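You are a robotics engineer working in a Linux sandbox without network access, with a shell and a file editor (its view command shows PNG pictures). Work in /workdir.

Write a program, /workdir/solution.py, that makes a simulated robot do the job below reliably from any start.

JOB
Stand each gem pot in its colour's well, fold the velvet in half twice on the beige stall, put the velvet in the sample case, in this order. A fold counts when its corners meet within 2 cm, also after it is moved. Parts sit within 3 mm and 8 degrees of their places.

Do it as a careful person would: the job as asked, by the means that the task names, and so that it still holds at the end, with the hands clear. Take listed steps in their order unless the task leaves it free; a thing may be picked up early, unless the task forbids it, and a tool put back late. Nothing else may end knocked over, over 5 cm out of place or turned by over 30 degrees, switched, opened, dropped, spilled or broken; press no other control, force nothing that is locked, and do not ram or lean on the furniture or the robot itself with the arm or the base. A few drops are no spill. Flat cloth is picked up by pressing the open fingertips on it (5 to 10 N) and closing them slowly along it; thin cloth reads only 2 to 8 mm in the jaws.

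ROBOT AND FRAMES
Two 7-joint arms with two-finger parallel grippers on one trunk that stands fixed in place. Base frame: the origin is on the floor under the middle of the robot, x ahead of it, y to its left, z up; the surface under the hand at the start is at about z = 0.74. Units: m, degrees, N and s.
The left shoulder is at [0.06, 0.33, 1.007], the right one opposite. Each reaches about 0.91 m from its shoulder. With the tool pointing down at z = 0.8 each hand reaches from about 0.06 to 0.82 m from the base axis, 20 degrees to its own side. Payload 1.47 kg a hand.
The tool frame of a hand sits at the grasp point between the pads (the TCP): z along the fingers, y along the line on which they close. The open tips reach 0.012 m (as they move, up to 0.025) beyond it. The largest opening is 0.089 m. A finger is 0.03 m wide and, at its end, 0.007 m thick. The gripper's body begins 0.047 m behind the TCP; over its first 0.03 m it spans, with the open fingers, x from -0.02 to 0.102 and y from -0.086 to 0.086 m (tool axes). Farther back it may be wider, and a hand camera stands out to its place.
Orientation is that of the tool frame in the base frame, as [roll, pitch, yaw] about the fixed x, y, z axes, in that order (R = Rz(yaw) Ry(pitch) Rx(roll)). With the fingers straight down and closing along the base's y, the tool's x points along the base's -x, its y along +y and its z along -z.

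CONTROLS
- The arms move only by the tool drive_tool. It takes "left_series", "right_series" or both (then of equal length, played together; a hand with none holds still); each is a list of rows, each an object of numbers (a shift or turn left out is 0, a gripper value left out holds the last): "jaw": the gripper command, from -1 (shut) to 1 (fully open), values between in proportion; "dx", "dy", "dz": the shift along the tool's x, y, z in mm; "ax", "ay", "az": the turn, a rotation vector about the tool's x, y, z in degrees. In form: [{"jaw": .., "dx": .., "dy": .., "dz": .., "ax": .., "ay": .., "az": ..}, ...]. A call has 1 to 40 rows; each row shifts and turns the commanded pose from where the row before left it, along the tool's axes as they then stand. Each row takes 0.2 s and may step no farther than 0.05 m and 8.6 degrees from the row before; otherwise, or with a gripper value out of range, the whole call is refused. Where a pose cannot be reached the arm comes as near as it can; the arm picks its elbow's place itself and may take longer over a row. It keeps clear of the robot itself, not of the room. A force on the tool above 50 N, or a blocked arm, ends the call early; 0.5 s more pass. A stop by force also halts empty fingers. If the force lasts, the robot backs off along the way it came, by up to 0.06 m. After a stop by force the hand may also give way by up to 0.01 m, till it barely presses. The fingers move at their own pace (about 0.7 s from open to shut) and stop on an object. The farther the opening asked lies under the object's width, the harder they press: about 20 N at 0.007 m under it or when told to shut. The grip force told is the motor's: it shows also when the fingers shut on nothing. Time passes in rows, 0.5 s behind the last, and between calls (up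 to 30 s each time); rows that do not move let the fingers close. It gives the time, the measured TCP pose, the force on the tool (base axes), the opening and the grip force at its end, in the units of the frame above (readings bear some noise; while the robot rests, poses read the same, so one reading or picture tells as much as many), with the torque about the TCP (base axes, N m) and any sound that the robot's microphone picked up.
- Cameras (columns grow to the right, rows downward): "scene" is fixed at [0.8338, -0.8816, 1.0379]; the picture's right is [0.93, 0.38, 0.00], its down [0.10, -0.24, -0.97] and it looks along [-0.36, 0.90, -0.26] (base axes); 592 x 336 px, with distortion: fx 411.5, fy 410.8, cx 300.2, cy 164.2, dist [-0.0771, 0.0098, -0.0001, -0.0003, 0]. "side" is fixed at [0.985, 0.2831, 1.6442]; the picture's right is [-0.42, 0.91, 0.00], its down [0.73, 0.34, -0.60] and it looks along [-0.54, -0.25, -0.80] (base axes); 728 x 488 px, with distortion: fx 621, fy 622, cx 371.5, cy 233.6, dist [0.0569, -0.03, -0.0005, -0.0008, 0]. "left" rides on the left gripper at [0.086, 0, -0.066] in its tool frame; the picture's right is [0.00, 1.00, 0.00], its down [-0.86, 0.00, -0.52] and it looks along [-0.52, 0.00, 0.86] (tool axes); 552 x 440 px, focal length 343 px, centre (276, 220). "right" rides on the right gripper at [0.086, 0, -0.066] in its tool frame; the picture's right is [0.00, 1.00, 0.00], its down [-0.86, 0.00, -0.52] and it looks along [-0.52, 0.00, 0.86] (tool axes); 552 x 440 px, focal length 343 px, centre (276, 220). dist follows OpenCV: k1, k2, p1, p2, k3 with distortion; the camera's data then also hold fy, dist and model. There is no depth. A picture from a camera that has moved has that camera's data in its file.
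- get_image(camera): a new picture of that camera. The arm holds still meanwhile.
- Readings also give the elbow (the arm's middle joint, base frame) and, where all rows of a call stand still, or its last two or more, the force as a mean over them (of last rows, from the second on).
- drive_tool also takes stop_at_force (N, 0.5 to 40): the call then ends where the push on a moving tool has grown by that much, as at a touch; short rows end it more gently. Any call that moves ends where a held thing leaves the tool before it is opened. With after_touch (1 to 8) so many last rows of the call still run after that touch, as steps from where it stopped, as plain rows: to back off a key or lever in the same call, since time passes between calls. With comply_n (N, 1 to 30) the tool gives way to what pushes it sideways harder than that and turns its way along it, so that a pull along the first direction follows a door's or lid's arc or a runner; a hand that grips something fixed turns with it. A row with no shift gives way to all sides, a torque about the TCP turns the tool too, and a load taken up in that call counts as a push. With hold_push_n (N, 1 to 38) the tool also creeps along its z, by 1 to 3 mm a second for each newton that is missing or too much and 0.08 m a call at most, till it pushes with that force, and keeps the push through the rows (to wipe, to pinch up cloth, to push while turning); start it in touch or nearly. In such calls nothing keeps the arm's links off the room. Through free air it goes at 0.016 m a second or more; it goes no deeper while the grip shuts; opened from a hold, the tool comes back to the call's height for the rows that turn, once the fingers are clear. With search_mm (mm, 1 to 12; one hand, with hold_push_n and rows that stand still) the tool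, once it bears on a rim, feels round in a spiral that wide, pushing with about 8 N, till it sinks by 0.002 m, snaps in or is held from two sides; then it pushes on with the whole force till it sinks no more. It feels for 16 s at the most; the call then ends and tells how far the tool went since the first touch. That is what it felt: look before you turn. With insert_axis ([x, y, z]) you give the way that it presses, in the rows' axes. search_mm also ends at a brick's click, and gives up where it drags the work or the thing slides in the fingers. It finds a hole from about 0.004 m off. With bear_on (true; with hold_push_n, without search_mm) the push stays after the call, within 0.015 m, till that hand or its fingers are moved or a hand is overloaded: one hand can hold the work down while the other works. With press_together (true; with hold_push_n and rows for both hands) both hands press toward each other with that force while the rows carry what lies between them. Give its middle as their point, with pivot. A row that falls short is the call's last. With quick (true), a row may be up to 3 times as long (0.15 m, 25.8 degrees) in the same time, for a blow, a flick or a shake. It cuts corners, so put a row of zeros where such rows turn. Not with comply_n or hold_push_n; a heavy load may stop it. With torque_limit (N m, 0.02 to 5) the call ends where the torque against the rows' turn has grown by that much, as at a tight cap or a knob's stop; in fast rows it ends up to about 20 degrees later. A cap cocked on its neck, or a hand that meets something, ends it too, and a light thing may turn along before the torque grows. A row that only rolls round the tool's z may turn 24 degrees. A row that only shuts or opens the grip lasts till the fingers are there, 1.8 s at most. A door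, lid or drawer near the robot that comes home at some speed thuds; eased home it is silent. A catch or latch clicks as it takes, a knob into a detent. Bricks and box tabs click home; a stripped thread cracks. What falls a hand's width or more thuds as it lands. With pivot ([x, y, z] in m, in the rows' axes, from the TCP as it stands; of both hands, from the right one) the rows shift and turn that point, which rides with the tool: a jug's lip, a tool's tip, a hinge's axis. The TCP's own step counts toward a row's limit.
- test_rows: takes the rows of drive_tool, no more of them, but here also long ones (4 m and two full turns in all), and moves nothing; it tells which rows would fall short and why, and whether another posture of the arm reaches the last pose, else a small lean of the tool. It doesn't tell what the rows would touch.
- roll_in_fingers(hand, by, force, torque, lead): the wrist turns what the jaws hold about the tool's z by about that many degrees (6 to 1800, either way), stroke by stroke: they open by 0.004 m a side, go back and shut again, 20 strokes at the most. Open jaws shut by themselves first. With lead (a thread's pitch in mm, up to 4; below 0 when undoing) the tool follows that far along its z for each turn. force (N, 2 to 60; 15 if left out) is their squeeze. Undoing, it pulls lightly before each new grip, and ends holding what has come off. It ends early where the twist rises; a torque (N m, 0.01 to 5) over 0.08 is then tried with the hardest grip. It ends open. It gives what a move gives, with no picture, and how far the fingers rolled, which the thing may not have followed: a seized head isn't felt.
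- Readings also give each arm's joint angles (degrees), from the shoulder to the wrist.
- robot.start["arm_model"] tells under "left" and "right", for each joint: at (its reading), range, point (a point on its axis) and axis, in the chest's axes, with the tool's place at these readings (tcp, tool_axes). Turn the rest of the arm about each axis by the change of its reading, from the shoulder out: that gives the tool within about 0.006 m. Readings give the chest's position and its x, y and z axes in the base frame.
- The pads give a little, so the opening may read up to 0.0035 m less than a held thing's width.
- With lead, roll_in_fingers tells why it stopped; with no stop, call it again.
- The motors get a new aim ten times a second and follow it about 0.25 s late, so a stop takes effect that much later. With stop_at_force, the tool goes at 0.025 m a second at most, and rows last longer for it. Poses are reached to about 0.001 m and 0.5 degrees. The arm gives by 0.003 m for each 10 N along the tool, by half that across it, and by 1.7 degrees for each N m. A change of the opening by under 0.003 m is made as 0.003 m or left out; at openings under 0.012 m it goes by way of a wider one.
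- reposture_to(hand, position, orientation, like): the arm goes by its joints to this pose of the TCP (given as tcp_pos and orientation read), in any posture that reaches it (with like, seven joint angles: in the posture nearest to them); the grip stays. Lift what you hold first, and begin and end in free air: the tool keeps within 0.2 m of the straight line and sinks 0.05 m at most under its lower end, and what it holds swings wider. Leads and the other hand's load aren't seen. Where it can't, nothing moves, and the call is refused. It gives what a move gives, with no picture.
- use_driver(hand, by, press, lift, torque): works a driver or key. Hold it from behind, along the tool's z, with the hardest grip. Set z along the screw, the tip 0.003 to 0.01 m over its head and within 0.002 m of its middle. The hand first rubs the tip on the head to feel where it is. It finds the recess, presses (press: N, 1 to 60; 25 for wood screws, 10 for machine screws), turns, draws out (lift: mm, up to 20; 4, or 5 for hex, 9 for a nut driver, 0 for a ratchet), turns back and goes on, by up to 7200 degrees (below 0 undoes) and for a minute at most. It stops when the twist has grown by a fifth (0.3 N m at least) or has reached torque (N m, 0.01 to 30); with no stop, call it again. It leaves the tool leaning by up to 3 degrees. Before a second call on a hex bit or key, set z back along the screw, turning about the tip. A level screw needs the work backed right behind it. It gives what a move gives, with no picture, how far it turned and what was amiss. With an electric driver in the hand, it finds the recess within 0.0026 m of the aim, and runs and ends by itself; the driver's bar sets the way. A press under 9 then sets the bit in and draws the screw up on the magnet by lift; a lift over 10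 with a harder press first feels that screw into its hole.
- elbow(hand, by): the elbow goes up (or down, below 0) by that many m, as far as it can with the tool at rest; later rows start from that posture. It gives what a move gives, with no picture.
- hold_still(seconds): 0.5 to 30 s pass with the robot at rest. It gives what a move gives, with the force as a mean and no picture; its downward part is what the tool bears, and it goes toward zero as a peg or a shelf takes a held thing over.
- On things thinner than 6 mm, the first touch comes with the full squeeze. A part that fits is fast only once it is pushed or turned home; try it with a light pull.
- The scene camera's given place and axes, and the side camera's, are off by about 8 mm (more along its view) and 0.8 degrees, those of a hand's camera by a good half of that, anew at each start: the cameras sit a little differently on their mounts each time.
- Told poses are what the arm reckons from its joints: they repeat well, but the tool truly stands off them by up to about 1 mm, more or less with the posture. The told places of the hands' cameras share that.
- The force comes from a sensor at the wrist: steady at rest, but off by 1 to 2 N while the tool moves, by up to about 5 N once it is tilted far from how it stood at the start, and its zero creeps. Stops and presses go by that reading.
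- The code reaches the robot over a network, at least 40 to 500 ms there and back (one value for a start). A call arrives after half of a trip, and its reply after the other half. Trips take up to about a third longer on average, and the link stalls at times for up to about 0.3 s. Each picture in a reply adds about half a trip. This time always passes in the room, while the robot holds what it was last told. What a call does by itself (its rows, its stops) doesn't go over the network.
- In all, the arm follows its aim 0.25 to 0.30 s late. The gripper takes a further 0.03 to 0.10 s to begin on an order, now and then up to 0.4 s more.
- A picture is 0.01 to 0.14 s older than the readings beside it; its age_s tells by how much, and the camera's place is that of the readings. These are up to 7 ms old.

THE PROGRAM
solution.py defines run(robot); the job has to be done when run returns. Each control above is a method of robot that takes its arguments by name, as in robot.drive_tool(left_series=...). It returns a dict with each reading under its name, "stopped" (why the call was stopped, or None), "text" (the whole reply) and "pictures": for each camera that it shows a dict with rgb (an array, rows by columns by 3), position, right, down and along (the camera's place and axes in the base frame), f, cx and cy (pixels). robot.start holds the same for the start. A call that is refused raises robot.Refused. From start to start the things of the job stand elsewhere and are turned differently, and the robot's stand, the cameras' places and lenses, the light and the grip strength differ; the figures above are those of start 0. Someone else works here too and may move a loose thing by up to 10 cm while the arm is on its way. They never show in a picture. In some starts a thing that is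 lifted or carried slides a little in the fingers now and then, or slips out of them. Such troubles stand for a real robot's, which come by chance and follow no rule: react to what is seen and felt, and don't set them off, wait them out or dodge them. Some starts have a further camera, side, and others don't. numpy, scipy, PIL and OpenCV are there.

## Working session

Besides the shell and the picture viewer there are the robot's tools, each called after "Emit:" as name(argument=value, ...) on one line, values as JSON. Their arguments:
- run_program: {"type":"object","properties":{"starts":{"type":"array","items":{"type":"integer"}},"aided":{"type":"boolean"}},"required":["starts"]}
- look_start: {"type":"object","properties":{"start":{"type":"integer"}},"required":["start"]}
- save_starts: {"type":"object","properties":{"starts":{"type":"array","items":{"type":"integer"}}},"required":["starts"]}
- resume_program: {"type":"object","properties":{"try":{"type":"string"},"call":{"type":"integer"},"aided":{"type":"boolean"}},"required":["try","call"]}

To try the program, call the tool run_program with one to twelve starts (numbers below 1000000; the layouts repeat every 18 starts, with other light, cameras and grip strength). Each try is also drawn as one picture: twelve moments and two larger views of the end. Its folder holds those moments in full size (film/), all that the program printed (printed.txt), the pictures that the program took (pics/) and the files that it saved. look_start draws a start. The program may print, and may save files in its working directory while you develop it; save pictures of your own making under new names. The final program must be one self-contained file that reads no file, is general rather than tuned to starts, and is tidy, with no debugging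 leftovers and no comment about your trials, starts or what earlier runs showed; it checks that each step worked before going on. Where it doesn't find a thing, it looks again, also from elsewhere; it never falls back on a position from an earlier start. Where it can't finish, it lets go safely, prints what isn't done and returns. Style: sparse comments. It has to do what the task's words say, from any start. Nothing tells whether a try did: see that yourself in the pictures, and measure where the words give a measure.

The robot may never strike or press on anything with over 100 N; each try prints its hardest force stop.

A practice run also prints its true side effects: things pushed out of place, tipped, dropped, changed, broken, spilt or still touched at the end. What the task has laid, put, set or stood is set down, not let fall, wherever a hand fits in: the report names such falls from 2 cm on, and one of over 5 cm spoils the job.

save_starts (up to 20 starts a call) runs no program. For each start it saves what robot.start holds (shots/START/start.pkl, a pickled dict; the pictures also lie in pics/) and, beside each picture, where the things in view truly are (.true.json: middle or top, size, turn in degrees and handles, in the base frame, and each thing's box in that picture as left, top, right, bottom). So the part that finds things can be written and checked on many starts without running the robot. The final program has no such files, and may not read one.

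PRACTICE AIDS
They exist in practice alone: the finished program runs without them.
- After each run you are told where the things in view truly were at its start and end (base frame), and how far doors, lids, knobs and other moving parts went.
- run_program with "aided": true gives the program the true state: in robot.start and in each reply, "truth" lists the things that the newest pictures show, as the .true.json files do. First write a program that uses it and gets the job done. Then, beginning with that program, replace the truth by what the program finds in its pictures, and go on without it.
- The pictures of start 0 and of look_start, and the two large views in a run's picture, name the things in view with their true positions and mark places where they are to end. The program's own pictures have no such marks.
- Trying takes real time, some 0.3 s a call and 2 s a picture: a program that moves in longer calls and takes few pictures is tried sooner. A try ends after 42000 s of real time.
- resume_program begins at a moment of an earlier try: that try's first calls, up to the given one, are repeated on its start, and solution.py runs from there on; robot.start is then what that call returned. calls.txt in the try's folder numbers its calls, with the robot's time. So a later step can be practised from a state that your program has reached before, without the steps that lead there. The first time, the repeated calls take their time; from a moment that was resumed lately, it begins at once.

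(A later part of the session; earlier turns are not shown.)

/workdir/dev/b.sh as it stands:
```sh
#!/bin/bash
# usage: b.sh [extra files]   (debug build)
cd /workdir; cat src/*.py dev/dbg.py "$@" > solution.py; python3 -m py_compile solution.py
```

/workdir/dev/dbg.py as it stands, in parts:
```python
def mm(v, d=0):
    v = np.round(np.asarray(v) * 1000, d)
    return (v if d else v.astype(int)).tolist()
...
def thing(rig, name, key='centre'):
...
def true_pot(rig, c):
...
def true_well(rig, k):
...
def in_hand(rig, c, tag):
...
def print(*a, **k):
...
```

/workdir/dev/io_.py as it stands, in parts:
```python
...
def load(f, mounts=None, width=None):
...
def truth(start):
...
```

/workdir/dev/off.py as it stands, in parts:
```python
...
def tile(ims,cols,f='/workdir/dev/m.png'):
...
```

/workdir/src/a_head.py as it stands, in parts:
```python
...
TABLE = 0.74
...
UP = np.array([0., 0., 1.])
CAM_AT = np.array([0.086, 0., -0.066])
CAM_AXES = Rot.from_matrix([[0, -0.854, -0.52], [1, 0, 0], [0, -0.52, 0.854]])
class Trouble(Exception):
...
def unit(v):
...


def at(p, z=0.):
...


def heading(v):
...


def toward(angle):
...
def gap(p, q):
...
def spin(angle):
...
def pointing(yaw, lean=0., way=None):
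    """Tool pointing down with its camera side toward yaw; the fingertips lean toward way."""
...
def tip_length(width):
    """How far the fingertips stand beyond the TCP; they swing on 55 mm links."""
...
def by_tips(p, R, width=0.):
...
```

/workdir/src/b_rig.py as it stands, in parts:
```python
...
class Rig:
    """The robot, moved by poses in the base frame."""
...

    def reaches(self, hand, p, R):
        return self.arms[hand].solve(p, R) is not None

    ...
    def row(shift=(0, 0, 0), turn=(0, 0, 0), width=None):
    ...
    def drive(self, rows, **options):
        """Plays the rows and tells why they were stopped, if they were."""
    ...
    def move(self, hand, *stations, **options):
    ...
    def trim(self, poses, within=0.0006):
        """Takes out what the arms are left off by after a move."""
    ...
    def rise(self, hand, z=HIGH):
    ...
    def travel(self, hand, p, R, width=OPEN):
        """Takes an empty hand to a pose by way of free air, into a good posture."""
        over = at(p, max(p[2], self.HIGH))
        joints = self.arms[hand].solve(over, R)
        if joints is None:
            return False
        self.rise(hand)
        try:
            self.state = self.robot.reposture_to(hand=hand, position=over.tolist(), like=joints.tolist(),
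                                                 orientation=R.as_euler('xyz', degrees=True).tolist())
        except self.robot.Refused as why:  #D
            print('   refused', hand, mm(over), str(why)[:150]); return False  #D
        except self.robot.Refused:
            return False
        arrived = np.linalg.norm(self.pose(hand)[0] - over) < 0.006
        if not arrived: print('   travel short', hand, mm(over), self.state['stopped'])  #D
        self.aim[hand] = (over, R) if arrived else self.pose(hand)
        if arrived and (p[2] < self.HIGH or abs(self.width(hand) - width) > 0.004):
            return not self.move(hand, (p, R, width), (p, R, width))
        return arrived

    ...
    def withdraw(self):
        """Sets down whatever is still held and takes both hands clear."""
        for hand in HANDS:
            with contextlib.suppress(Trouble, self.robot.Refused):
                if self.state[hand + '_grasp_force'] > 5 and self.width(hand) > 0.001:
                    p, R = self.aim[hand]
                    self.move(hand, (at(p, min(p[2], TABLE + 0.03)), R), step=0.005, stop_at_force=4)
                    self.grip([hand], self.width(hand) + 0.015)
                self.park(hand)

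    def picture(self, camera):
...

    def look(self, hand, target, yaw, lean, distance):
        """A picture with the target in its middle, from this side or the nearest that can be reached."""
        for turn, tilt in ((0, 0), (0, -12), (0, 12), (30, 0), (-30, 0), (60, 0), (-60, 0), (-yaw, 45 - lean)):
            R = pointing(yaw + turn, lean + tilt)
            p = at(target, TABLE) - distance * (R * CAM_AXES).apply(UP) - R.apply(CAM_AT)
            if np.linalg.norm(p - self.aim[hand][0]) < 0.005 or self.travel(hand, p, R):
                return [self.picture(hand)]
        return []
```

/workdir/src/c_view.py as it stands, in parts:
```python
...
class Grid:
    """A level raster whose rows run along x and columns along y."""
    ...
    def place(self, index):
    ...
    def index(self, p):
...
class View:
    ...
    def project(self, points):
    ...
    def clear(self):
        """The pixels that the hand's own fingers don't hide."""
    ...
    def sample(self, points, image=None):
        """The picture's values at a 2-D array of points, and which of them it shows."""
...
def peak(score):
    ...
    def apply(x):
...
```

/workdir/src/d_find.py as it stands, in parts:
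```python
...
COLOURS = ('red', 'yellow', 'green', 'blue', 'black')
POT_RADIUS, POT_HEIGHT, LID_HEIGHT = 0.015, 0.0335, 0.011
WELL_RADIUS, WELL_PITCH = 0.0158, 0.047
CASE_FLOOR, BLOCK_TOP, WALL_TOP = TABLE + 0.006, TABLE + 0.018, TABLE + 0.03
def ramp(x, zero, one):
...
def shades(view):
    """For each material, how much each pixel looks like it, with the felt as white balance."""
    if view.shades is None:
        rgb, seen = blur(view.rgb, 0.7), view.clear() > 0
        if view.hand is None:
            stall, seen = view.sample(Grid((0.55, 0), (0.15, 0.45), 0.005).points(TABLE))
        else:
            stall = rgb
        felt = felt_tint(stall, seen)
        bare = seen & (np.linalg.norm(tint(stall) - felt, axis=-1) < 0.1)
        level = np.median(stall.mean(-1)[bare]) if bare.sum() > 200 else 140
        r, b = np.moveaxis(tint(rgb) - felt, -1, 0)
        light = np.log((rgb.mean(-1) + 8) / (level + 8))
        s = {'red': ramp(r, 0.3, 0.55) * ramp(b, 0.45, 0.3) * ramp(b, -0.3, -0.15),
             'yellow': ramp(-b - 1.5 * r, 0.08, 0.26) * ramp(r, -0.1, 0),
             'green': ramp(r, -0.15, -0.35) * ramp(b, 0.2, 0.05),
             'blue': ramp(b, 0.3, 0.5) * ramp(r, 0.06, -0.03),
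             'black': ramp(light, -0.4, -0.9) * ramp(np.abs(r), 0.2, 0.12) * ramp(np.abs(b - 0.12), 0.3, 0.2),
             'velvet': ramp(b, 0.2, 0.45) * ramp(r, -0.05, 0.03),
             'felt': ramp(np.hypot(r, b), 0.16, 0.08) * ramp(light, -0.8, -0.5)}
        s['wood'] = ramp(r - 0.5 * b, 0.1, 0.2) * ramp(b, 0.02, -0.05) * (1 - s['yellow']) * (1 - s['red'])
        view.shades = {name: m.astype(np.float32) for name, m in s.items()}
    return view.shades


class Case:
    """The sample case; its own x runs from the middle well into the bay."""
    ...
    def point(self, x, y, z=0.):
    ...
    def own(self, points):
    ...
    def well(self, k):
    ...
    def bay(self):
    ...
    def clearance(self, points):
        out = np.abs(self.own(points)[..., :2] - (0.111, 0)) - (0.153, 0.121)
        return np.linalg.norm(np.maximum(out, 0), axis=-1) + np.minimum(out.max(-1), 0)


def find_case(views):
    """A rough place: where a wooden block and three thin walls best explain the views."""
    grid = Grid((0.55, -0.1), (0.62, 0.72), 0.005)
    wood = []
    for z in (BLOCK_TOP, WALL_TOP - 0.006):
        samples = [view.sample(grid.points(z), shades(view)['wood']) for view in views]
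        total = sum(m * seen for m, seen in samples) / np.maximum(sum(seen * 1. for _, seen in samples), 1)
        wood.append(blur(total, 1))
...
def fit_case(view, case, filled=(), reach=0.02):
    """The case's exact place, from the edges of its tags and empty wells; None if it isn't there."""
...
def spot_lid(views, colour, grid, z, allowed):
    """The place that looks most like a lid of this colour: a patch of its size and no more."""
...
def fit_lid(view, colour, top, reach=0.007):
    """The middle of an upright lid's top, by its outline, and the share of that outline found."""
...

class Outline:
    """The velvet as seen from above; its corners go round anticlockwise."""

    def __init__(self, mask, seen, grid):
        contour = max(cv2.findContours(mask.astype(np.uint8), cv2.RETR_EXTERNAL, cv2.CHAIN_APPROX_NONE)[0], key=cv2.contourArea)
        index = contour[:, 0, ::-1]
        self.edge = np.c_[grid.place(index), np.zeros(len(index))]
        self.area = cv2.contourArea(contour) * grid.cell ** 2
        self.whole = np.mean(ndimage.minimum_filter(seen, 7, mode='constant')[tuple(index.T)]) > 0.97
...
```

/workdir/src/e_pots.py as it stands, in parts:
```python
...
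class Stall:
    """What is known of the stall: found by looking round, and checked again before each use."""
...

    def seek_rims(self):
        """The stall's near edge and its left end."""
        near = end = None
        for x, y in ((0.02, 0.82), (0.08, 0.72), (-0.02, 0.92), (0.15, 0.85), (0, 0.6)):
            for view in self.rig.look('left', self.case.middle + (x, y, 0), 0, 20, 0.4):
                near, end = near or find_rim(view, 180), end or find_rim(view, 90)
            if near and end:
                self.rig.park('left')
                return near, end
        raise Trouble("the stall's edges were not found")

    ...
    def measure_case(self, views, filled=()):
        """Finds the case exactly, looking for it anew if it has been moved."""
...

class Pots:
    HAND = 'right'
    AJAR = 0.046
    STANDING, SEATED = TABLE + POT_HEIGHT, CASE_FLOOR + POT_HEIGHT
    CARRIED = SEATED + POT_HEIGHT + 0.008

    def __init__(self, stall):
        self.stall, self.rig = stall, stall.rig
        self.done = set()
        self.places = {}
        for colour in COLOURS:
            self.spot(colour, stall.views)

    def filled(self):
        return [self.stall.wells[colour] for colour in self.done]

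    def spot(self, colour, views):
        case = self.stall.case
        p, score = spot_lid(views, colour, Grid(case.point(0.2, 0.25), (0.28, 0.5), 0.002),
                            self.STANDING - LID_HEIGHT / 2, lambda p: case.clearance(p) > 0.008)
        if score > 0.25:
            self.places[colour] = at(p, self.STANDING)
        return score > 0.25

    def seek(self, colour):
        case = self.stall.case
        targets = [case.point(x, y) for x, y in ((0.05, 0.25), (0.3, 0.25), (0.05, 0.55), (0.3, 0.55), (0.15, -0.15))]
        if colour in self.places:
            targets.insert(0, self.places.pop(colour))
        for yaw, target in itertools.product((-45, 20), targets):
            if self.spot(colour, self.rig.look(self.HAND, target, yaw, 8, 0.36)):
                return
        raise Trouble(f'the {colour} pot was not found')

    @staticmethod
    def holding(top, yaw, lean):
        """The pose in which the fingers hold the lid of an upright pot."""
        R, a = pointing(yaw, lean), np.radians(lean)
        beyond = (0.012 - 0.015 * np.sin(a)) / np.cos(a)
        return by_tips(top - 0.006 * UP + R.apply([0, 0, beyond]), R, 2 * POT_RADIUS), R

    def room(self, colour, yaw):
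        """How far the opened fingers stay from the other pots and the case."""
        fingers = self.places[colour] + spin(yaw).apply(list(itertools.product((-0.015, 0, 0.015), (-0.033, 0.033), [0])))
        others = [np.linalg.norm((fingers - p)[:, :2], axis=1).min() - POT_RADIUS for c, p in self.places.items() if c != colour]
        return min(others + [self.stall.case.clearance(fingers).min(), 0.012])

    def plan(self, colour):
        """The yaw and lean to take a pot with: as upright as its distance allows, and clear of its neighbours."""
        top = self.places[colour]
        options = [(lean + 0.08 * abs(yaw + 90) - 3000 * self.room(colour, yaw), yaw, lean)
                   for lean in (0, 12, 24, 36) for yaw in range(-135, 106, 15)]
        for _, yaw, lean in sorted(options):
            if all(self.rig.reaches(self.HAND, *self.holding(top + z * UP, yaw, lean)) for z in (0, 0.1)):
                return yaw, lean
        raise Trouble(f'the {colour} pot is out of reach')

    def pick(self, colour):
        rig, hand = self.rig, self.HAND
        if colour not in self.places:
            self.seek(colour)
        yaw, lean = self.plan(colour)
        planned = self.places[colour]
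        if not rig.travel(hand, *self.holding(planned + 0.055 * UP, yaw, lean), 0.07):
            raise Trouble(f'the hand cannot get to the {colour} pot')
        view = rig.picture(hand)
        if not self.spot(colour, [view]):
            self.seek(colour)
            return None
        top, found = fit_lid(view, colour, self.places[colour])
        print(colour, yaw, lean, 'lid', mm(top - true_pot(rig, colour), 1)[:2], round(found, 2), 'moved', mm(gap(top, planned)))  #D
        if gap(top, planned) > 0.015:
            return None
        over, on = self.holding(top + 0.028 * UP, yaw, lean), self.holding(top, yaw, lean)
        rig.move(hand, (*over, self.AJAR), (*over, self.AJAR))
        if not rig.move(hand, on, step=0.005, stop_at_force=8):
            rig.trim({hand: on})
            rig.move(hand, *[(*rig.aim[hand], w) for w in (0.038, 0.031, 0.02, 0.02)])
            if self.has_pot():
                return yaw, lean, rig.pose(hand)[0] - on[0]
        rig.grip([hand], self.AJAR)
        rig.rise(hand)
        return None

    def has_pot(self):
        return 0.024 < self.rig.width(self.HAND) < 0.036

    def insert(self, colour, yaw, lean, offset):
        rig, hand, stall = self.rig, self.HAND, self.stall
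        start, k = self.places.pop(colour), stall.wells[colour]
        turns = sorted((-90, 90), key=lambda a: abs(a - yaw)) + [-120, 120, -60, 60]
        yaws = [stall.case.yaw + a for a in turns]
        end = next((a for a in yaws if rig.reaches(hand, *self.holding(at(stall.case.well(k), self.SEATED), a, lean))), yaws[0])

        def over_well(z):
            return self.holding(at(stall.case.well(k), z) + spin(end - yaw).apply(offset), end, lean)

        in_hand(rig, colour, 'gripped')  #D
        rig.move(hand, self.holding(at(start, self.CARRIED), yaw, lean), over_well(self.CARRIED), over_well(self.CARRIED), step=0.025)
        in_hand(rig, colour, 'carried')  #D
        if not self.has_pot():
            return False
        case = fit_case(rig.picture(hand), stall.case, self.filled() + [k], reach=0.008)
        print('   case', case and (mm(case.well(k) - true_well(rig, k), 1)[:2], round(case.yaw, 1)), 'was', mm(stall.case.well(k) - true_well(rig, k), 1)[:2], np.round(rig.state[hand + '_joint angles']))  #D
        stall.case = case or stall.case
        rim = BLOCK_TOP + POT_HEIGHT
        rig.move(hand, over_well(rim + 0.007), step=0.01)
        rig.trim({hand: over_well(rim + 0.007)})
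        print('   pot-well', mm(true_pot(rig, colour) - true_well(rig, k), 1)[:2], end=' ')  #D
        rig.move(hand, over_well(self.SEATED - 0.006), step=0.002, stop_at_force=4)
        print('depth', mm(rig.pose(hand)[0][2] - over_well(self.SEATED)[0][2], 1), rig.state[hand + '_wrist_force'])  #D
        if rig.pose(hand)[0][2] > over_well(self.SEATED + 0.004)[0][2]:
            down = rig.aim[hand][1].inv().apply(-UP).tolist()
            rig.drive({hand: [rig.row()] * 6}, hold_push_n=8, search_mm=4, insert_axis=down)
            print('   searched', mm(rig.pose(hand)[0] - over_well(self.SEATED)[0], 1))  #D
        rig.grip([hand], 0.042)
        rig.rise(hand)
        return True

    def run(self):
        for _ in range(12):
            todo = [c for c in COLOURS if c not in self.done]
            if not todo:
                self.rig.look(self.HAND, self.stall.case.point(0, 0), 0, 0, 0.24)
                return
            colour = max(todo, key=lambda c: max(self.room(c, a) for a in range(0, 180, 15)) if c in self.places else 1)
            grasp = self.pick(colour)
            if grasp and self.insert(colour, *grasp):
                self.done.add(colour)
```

```bash
cd /workdir && python3 - <<'E'
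import re
def sub(path, old, new):
    s = open(path).read(); assert s.count(old) == 1, (path, old[:50], s.count(old)); open(path, 'w').write(s.replace(old, new))
R='src/b_rig.py'
sub(R, '''    def reaches(self, hand, p, R):''', '''    def holds(self, hand):
        return self.state[hand + '_grasp_force'] > 5 and self.width(hand) > 0.0012

    def reaches(self, hand, p, R):''')
sub(R, '''Takes an empty hand to a pose by way of free air, into a good posture.''', '''Takes a hand to a pose by way of free air, into a good posture; an empty one opens to this width.''')
sub(R, '''        if arrived and (p[2] < self.HIGH or abs(self.width(hand) - width) > 0.004):
            return not self.move(hand, (p, R, width), (p, R, width))
''', '''        if self.holds(hand) or abs(self.width(hand) - width) < 0.003:
            width = None
        if arrived and (p[2] < self.HIGH or width):
            return not self.move(hand, (p, R, width), (p, R, width))
''')
sub(R, '''if self.state[hand + '_grasp_force'] > 5 and self.width(hand) > 0.001:''', '''if self.holds(hand):''')
s = open(R).read()
s = s[:s.index('    def look(self')] + '''    def look(self, hand, target, yaw, lean, distance):
        """A picture with the target in its middle, from this side or the nearest that can be reached."""
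        for turn, tilt in ((0, 0), (0, -12), (0, 12), (30, 0), (-30, 0), (60, 0), (-60, 0), (-yaw, 45 - lean)):
            p, R = viewpoint(target, yaw + turn, lean + tilt, distance)
            if np.linalg.norm(p - self.aim[hand][0]) < 0.005 or self.travel(hand, p, R):
                return [self.picture(hand)]
        return []

    def look_round(self, hand, target, distance):
        """Up to three pictures of the target from well apart."""
        views = []
        for yaw, lean in ((-90, 0), (0, 0), (90, 0), (45, 58), (-45, 58), (0, 30), (-140, 0), (140, 0)):
            p, R = viewpoint(target, yaw, lean, distance)
            apart = all(np.linalg.norm(p + R.apply(CAM_AT) - view.eye) > 0.4 * distance for view in views)
            if len(views) < 3 and apart and self.travel(hand, p, R):
                views.append(self.picture(hand))
        return views
'''
open(R, 'w').write(s)
open('src/a_head.py', 'a').write('''

def viewpoint(target, yaw, lean, distance):
    R = pointing(yaw, lean)
    return at(target, TABLE) - distance * (R * CAM_AXES).apply(UP) - R.apply(CAM_AT), R
''')
s = open('src/a_head.py').read(); open('src/a_head.py', 'w').write(re.sub(r'\n{4,}', '\n\n\n', s))

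F='src/d_find.py'
sub(F, """'blue': ramp(b, 0.3, 0.5) * ramp(r, 0.06, -0.03),""", """'blue': ramp(b + 0.12 * light, 0.28, 0.48) * ramp(r, 0.06, -0.03),""")
sub(F, """ramp(light, -0.4, -0.9) * ramp(np.abs(r), 0.2, 0.12) * ramp(np.abs(b - 0.12), 0.3, 0.2),""",
       """ramp(light, -0.35, -0.8) * ramp(np.abs(r + 0.05), 0.22, 0.14) * ramp(np.abs(b - 0.2), 0.33, 0.23),""")
sub(F, '''        return np.linalg.norm(np.maximum(out, 0), axis=-1) + np.minimum(out.max(-1), 0)
''', '''        return np.linalg.norm(np.maximum(out, 0), axis=-1) + np.minimum(out.max(-1), 0)

    def off_bay(self, points):
        """How far the points are from the bay's middle, along or across the case."""
        return np.abs(self.own(points)[..., :2] - (0.143, 0)).max(-1)

    def height(self, points):
        parts = self.clearance(points) > 0, self.off_bay(points) < 0.113, self.own(points)[..., 0] < 0.03
        return np.select(parts, (TABLE, CASE_FLOOR, BLOCK_TOP), WALL_TOP)
''')
sub(F, '''class Outline:''', '''class Pot:
    """A pot's pose: the middle of its top, and its axis from foot to lid."""

    def __init__(self, top, axis=UP):
        self.top, self.axis = top, axis
        self.middle = top - POT_HEIGHT / 2 * axis
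        self.tilt = float(np.degrees(np.arccos(np.clip(axis[2], -1, 1))))


def lid_map(view, colour, case, well):
    """How much each pixel looks like the lid, and whether that counts: it doesn't on the colour's tag."""
    tag = [case.point(-0.029 + x, (well - 2) * WELL_PITCH + y, BLOCK_TOP) for x in (-0.009, 0.009) for y in (-0.019, 0.019)]
    counts = cv2.fillConvexPoly(view.clear(), cv2.convexHull(np.round(view.project(tag)).astype(np.int32)), 0)
    return np.dstack([shades(view)[colour] * counts, counts])


def spot_pot(views, maps, grid, allowed):
    """The point, at whatever height, where the views agree best on a small patch of the colour."""
    radius = np.linalg.norm(Grid((0, 0), 0.036, grid.cell).points(0), axis=-1)
    disc, ring = radius < 0.011, np.abs(radius - 0.031) < 0.004
    best = 0, None
    for z in TABLE + np.arange(0.008, 0.07, 0.006):
        points = grid.points(z)
        likes = [like[..., 0] * seen for like, seen in (view.sample(points, m) for view, m in zip(views, maps))]
        scores = np.sort([cv2.filter2D(like, -1, disc / disc.sum() - 2 * ring / ring.sum()) for like in likes], 0)
        where, score = peak(scores[:-1].mean(0) * allowed(points))
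        if score > best[0]:
            best = score, at(grid.place(where), z)
    return best


def lid_cover(views, maps, middles, axes):
    """For lids in these poses: how much of their colour they explain, and which share of them shows it."""
    angles = np.radians(np.arange(0, 360, 15))
    round_ = np.c_[np.cos(angles), np.sin(angles), np.zeros(24)]
    rings = [(POT_RADIUS, z, round_, 115, 0.4) for z in (-0.0037, 0, 0.0037)]
    rings += [(r, LID_HEIGHT / 2, np.tile(UP, (24, 1)), area, cost)
              for r, area, cost in ((0.0135, 254, 0.35), (0.0095, 300, 0.2), (0.004, 150, 0.2))]
    skin = np.concatenate([r * round_ + z * UP for r, z, *_ in rings])
    normal = np.concatenate([ring[2] for ring in rings])
    area, cost = np.repeat([ring[3:] for ring in rings], 24, 0).T
    u = np.cross(axes, [0.48, 0.6, 0.64])
    u /= np.linalg.norm(u, axis=1, keepdims=True)
    frames = np.stack([u, np.cross(axes, u), axes], 1)
    points, gain, coloured, shown = middles[:, None] + skin @ frames, 0, 0, 1
    for view, m in zip(views, maps):
        values, seen = view.sample(points, m)
        weight = area * seen * np.maximum((normal @ frames) @ unit(view.eye - middles[0]), 0)
        gain = gain + (weight * (values[..., 0] - cost * values[..., 1])).sum(1)
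        coloured, shown = coloured + (weight * values[..., 0]).sum(1), shown + (weight * values[..., 1]).sum(1)
    return gain, coloured / shown


def fit_pot(views, maps, near):
    """The pose of a pot that may stand or lie anyhow, and the share of its lid that was recognised."""
    steps = np.array(list(itertools.product((0, -1, 1), repeat=5)))
    starts = [UP, -UP] + [unit(toward(a) + z * UP) for z in (0, 1) for a in range(0, 360, 45)]
    best = None
    for axis in starts:
        middle = near
        for size in (4, 4, 3, 2, 2, 1, 1, 0.5):
            across = np.linalg.svd(axis[None])[2][1:]
            middles, axes = middle + 0.001 * size * steps[:, :3], axis + 0.06 * size * steps[:, 3:] @ across
            axes /= np.linalg.norm(axes, axis=1, keepdims=True)
            gain, share = lid_cover(views, maps, middles, axes)
            k = np.argmax(gain)
            middle, axis = middles[k], axes[k]
        if best is None or gain[k] > best[0]:
            best = gain[k], Pot(middle + LID_HEIGHT / 2 * axis, axis), share[k]
    return best[1:]


class Outline:''')
s = open(F).read(); open(F, 'w').write(re.sub(r'\n{4,}', '\n\n\n', s))

P='src/e_pots.py'
s = open(P).read()
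s = s[:s.index('class Pots:')] + '''class Pots:
    HAND = 'right'
    AJAR = 0.046
    STANDING, SEATED = TABLE + POT_HEIGHT, CASE_FLOOR + POT_HEIGHT
    CARRIED = SEATED + POT_HEIGHT + 0.008

    def __init__(self, stall):
        self.stall, self.rig = stall, stall.rig
        self.loose, self.done = {}, set()
        self.survey(stall.views)

    def filled(self):
        return [self.stall.wells[colour] for colour in self.done]

    def seat(self, colour):
        return at(self.stall.case.well(self.stall.wells[colour]), self.SEATED)

    def survey(self, views):
        """Notes the pots that these views show standing on the felt."""
        case = self.stall.case
        for colour in set(COLOURS) - self.done:
            p, score = spot_lid(views, colour, Grid(case.point(0.2, 0.25), (0.28, 0.5), 0.002), self.STANDING - LID_HEIGHT / 2,
                                lambda p: (case.clearance(p) > 0.008) & self.stall.within(p))
            if score > 0.25:
                self.loose[colour] = Pot(at(p, self.STANDING))

    def ground(self, points, colour):
        """The height of what stands under these points, this pot aside."""
        z = self.stall.case.height(points)
        for pot in [Pot(self.seat(c)) for c in self.done] + [pot for c, pot in self.loose.items() if c != colour]:
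            over = np.linalg.norm((points - pot.middle)[:, :2], axis=1) < POT_RADIUS + 0.007 * (pot.tilt > 0)
            z = np.maximum(z, over * (pot.middle[2] + POT_HEIGHT / 2))
        return z

    def settled(self, pot, colour):
        """A pot that nearly stands or nearly lies does so exactly, on whatever is under it."""
        floors = self.ground(pot.middle + Grid((0, 0), 0.006, 0.003).points(0).reshape(-1, 3), colour)
        for tilt, axis, height in ((0, UP, POT_HEIGHT / 2), (90, toward(heading(pot.axis)), POT_RADIUS), (180, -UP, POT_HEIGHT / 2)):
            middle = pot.top - LID_HEIGHT / 2 * pot.axis - (POT_HEIGHT - LID_HEIGHT) / 2 * axis
            z = min(floors + height, key=lambda z: abs(z - middle[2]))
            if abs(pot.tilt - tilt) < 17:
                return Pot(at(middle, z if abs(z - middle[2]) < 0.005 else middle[2]) + POT_HEIGHT / 2 * axis, axis)
        return pot

    def seek(self, colour, near):
        """Looks for a pot that was moved or has fallen: near this place first, then all over the stall."""
        stall = self.stall
        places = [stall.case.point(x, y) for y in (0, 0.2, -0.18, 0.4, 0.6) for x in (0.2, 0.02, 0.38)]
        for target in [near] + sorted(places, key=lambda p: gap(p, near)):
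            for _ in range(3):
                views = self.rig.look_round(self.HAND, target, 0.27)
                if len(views) < 2:
                    break
                maps = [lid_map(view, colour, stall.case, stall.wells[colour]) for view in views]
                score, p = spot_pot(views, maps, Grid(target, 0.24, 0.003), stall.within)
                print('  seek', colour, mm(target)[:2], round(score, 2), p is not None and mm(p))  #D
                if score < 0.15:
                    break
                if gap(p, target) < 0.06:
                    pot, share = fit_pot(views, maps, p)
                    pot_error(self.rig, colour, pot, self.settled(pot, colour), share)  #D
                    if share < 0.4:
                        break
                    self.survey(views)
                    self.loose[colour] = self.settled(pot, colour)
                    return
                target = p
        raise Trouble(f'the {colour} pot was not found')

    @staticmethod
    def holding(top, yaw, lean):
        """The pose in which the fingers hold the lid of an upright pot."""
        R, a = pointing(yaw, lean), np.radians(lean)
        beyond = (0.012 - 0.015 * np.sin(a)) / np.cos(a)
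        return by_tips(top - 0.006 * UP + R.apply([0, 0, beyond]), R, 2 * POT_RADIUS), R

    def room(self, colour, p, R):
        """How far the opened fingers of a hand in this pose stay from the other pots and the case."""
        tips = p + R.apply([0, 0, tip_length(self.AJAR)])
        for margin in (0.012, 0.008, 0.004, 0.001, -0.003):
            across = np.linspace(POT_RADIUS + 0.003, self.AJAR / 2 + 0.008 + margin, 6)
            along = np.linspace(-1, 1, 9) * (0.015 + margin)
            points = tips + R.apply(list(itertools.product(along, np.r_[across, -across], (0, -0.02))))
            if (np.maximum(points[:, 2], tips[2] - 0.004) > self.ground(points, colour)).all():
                return margin
        return -0.01

    def plan(self, colour):
        """The yaw and lean to take a pot with: as upright as its distance allows, and clear of its neighbours."""
        top = self.loose[colour].top
        options = [(lean + 0.08 * abs(yaw + 90) - 3000 * self.room(colour, *self.holding(top, yaw, lean)), yaw, lean)
                   for lean in (0, 12, 24, 36, 45) for yaw in range(-135, 106, 15)]
        for _, yaw, lean in sorted(options):
            if all(self.rig.reaches(self.HAND, *self.holding(top + z * UP, yaw, lean)) for z in (0, 0.1)):
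                return yaw, lean
        raise Trouble(f'the {colour} pot is out of reach')

    def has_pot(self):
        return 0.024 < self.rig.width(self.HAND) < 0.037

    def clasp(self, on):
        """Comes down round a pot and closes on it; lets go and rises if that fails."""
        rig, hand = self.rig, self.HAND
        rig.move(hand, *[(on[0] + 0.028 * UP, on[1], self.AJAR)] * 2)
        rig.move(hand, on, step=0.005, stop_at_force=8)
        if rig.pose(hand)[0][2] < on[0][2] + 0.003:
            rig.trim({hand: on})
            rig.move(hand, *[(*rig.aim[hand], w) for w in (0.038, 0.031, 0.02, 0.02)])
            if self.has_pot():
                return True
        rig.grip([hand], self.AJAR)
        rig.rise(hand)
        return False

    def pick(self, colour):
        """Takes an upright pot; gives the yaw, the lean and what the hand is off by, or None."""
        rig, hand, planned = self.rig, self.HAND, self.loose[colour].top
        yaw, lean = self.plan(colour)
        if not rig.travel(hand, *self.holding(planned + 0.055 * UP, yaw, lean), 0.07):
            raise Trouble(f'the hand cannot get to the {colour} pot')
        top, found = fit_lid(rig.picture(hand), colour, planned)
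        print(colour, yaw, lean, 'lid', mm(top - true_pot(rig, colour), 1)[:2], round(found, 2), 'moved', mm(gap(top, planned)))  #D
        on = self.holding(top, yaw, lean)
        if found > 0.6 and self.clasp(on):
            return yaw, lean, rig.pose(hand)[0] - on[0]
        return None

    def insert(self, colour, yaw, lean, offset):
        """Carries the pot to its well and lets it down; False if it was lost on the way."""
        rig, hand, stall = self.rig, self.HAND, self.stall
        start, k = self.loose.pop(colour).top, stall.wells[colour]
        turns = sorted((-90, 90), key=lambda a: abs(a - yaw)) + [-120, 120, -60, 60]
        yaws = [stall.case.yaw + a for a in turns]
        end = next((a for a in yaws if rig.reaches(hand, *self.holding(self.seat(colour), a, lean))), yaws[0])

        def over_well(z, back=0.):
            top = at(stall.case.well(k), z) + spin(end - yaw).apply(offset) - back * toward(end)
            return self.holding(top, end, lean)

        in_hand(rig, colour, 'gripped')  #D
        high = max(self.CARRIED, start[2] + 0.012)
        rig.move(hand, self.holding(at(start, high), yaw, lean), *[over_well(self.CARRIED, 0.02)] * 2, step=0.025)
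        in_hand(rig, colour, 'carried')  #D
        if not self.has_pot():
            return False
        hidden = [j for j in range(5) if (stall.case.well(j) - stall.case.well(k)) @ toward(end) < -0.01]
        case = fit_case(rig.picture(hand), stall.case, self.filled() + hidden, reach=0.008)
        print('   case', case and (mm(case.well(k) - true_well(rig, k), 1)[:2], round(case.yaw, 1)), 'was', mm(stall.case.well(k) - true_well(rig, k), 1)[:2])  #D
        if case:
            stall.case = case
        else:
            stall.measure_case(rig.look(hand, stall.case.middle, -90, 12, 0.28), self.filled())
            if not rig.travel(hand, *over_well(self.CARRIED)) and self.has_pot():
                raise Trouble('the wells are out of reach')
        rim = BLOCK_TOP + POT_HEIGHT
        if rig.move(hand, over_well(self.CARRIED), over_well(rim + 0.007), step=0.01) or not self.has_pot():
            return False
        rig.trim({hand: over_well(rim + 0.007)})
        print('   pot-well', mm(true_pot(rig, colour) - true_well(rig, k), 1)[:2], end=' ')  #D
        rig.move(hand, over_well(self.SEATED - 0.006), step=0.002, stop_at_force=4)
        print('depth', mm(rig.pose(hand)[0][2] - over_well(self.SEATED)[0][2], 1), rig.state[hand + '_wrist_force'])  #D
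        if self.has_pot() and rig.pose(hand)[0][2] > over_well(self.SEATED + 0.004)[0][2]:
            down = rig.aim[hand][1].inv().apply(-UP).tolist()
            rig.drive({hand: [rig.row()] * 6}, hold_push_n=8, search_mm=4, insert_axis=down)
            print('   searched', mm(rig.pose(hand)[0] - over_well(self.SEATED)[0], 1))  #D
        return self.has_pot() and rig.pose(hand)[0][2] < over_well(self.SEATED + 0.006)[0][2]

    def righting(self, colour):
        """Where to take a toppled pot and where to set it down in the bay: upright, or else lying handily."""
        pot, case, options = self.loose[colour], self.stall.case, []
        along, grip = heading(pot.axis), pot.middle + 0.004 * pot.axis

        def pose(p, R):
            return by_tips(p + R.apply([0, 0, 0.006]), R, 2 * POT_RADIUS), R

        for turn, lean in itertools.product((0, 180, 90, -90), (-20, -10, 0, 15, 30, 45)):
            on = pose(grip, pointing(along + turn, lean))
            for tilt in (0, 10, 20, 90):
                R = Rot.from_rotvec((tilt - pot.tilt) * toward(along + 90), degrees=True) * on[1]
                x, y, z = R.as_matrix()[2]
                if abs(y) < 0.2 and -21 < heading((-z, x)) < 61:
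                    cost = tilt + 0.1 * abs(lean) - 15000 * min(self.room(colour, *on), 0.004)
                    options.append((cost, on, R, tilt))
        for _, on, R, tilt in sorted(options, key=lambda option: option[0]):
            height = POT_RADIUS * np.sin(np.radians(tilt)) + (POT_HEIGHT / 2 + 0.004) * np.cos(np.radians(tilt))
            for way in (-90, 90, -45, 45):
                off = pose(at(case.bay(), CASE_FLOOR + height) + 0.015 * toward(way), spin(way - along) * R)
                if all(self.rig.reaches(self.HAND, p + z * UP, S) for p, S in (on, off) for z in (0, 0.1)):
                    print('  righting', round(pot.tilt), '->', tilt, way, mm(self.room(colour, *on)), np.round(on[1].as_matrix()[2], 2))  #D
                    return on, off
        raise Trouble(f'the {colour} pot lies out of reach')

    def stand_up(self, colour):
        rig, hand = self.rig, self.HAND
        on, (p, R) = self.righting(colour)
        if not rig.travel(hand, on[0] + 0.06 * UP, on[1], self.AJAR):
            raise Trouble(f'the hand cannot get to the {colour} pot')
        if self.clasp(on) and rig.travel(hand, p + 0.025 * UP, R) and self.has_pot():
            in_hand(rig, colour, 'turned')  #D
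            rig.move(hand, (p - 0.008 * UP, R), step=0.003, stop_at_force=3)
            print(' set', mm(rig.pose(hand)[0] - p))  #D
            rig.move(hand, *[(*rig.aim[hand], w) for w in (0.032, 0.032, 0.036)])

    def stow(self, colour):
        rig, hand = self.rig, self.HAND
        for _ in range(8):
            pot = self.loose[colour]
            if pot.tilt:
                self.stand_up(colour)
            elif np.linalg.norm(pot.top - self.seat(colour)) < 0.005:
                del self.loose[colour]
                return
            grasp = not pot.tilt and self.pick(colour)
            seated = grasp and self.insert(colour, *grasp)
            if rig.holds(hand) or pot.tilt:
                rig.grip([hand], 0.042)
            rig.rise(hand)
            if seated:
                return
            self.seek(colour, rig.pose(hand)[0])
        raise Trouble(f'the {colour} pot could not be stood in its well')

    def seated(self):
        """The pots that are seen in their wells."""
        views = self.rig.look(self.HAND, self.stall.case.middle, 0, 0, 0.24)
        self.stall.measure_case(views + self.rig.look(self.HAND, self.stall.case.middle, -90, 12, 0.28), range(5))
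        fits = {c: fit_lid(view, c, self.seat(c)) for view in views for c in COLOURS}
        print('seated', {c: (mm(top - self.seat(c), 1)[:2], round(found, 2)) for c, (top, found) in fits.items()})  #D
        return {c for c, (top, found) in fits.items() if found > 0.4 and gap(top, self.seat(c)) < 0.003}

    def run(self):
        for _ in range(3):
            todo = [c for c in COLOURS if c not in self.done]
            for colour in todo:
                if colour not in self.loose:
                    self.seek(colour, self.seat(colour))
            while todo:
                colour = max(todo, key=lambda c: max(self.room(c, *self.holding(self.loose[c].top, a, 0)) for a in range(0, 180, 15)))
                self.stow(colour)
                self.done.add(colour)
                todo.remove(colour)
            self.done = self.seated()
            if len(self.done) == len(COLOURS):
                return
        raise Trouble('not every pot is seen in its well')
'''
s = s.replace('''    def seek_rims(self):''', '''    def within(self, points):
        """Whether the points lie on the free part of the stall."""
        return (np.abs(self.near.beyond(points) + 0.285) < 0.285) & (np.abs(self.end.beyond(points) + 0.6) < 0.6)

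    def seek_rims(self):''')
open(P, 'w').write(s)
E
cat >> dev/dbg.py <<'E'
def pot_error(rig, c, pot, snapped, share):
    t = thing(rig, c + ' gem pot')
    print('  fit', c, mm(pot.middle), 'tilt', round(pot.tilt), 'to', round(heading(pot.axis)), 'share', round(share, 2), *(['| err', mm(pot.middle - t['centre']), mm(snapped.middle - t['centre']), 'true tilt', t['tilt'], 'yaw', t['yaw']] if t else []))
E
dev/b.sh && cat > dev/t_pot.py <<'E'
from io_ import *
import time
d='/workdir/runs/040_start16'
views=[load(d+'/pics/%s_right.png'%n) for n in ('054','056','070','081')]
case=S.Case((0.487,-0.305),0)
for c,k in zip(S.COLOURS,(4,3,2,1,0)):
    t=time.time(); maps=[S.lid_map(v,c,case,k) for v in views]
    sc,p=S.spot_pot(views,maps,S.Grid((.6,-.15),.24,.003),lambda p:p[...,0]>0.39)
    pot,share=S.fit_pot(views,maps,p)
    print(c,round(sc,2),S.mm(p),S.mm(pot.middle),round(pot.tilt),round(share,2),S.mm(truth(16)[c+' gem pot']['centre']),round(time.time()-t,1))
E
cd dev; python3 t_pot.py
```

```text
red 0.77 [478, -211, 754] [462, -219, 736] 46 0.75 [765, -116, 757] 3.9
yellow 0.23 [586, -188, 790] [598, -180, 786] 49 0.48 [702, -55, 757] 3.6
green 0.92 [599, -41, 766] [597, -32, 754] 29 0.9 [598, -38, 757] 3.8
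blue 0.91 [573, -94, 766] [571, -91, 754] 26 0.86 [571, -97, 757] 4.1
black 0.56 [507, -86, 772] [494, -75, 749] 34 0.92 [500, -81, 757] 4.0
```

```bash
cd /workdir && cat > dev/p1.py <<'E'
import pickle
def run(robot):
    rig = Rig(robot); stall = Stall(rig); P = Pots(stall); hand = 'right'; case = stall.case
    rng = np.random.default_rng(int(robot.start['pictures']['scene']['rgb'].sum())); data = []
    def record(c):
        t = thing(rig, c + ' gem pot'); views = rig.look_round(hand, np.array(t['centre']) + at(rng.uniform(-.03, .03, 2)), 0.27)
        for v in views: v.rgb = v.rgb.astype(np.uint8)
        data.append(dict(views=[v.__dict__ for v in views], case=(true_well(rig, 2), thing(rig, 'sample case')['yaw'] + 90), wells=stall.wells, truth={k: thing(rig, k + ' gem pot') for k in COLOURS}, colour=c))
        pickle.dump(data, open('data.pkl', 'wb'))
    for c in rng.permutation(COLOURS):
        if c not in P.loose: continue
        g = P.pick(c)
        if not g: record(c); continue
        where = [(rng.uniform(0, .25), rng.uniform(.11, .13)), (rng.uniform(0, .03), rng.uniform(-.1, .1)), (rng.uniform(.06, .2), rng.uniform(-.09, .09)), (rng.uniform(0, .25), rng.uniform(.17, .22))][rng.integers(4)]
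        top = case.point(*where, P.CARRIED); yaw = rng.uniform(-90, 90)
        rig.rise(hand); rig.move(hand, P.holding(top, yaw, g[1] + rng.choice([0, 50, 55])), step=0.025); rig.grip([hand], 0.05); rig.rise(hand); del P.loose[c]
        record(c)
E
dev/b.sh dev/p1.py
```

```text
(no output)
```

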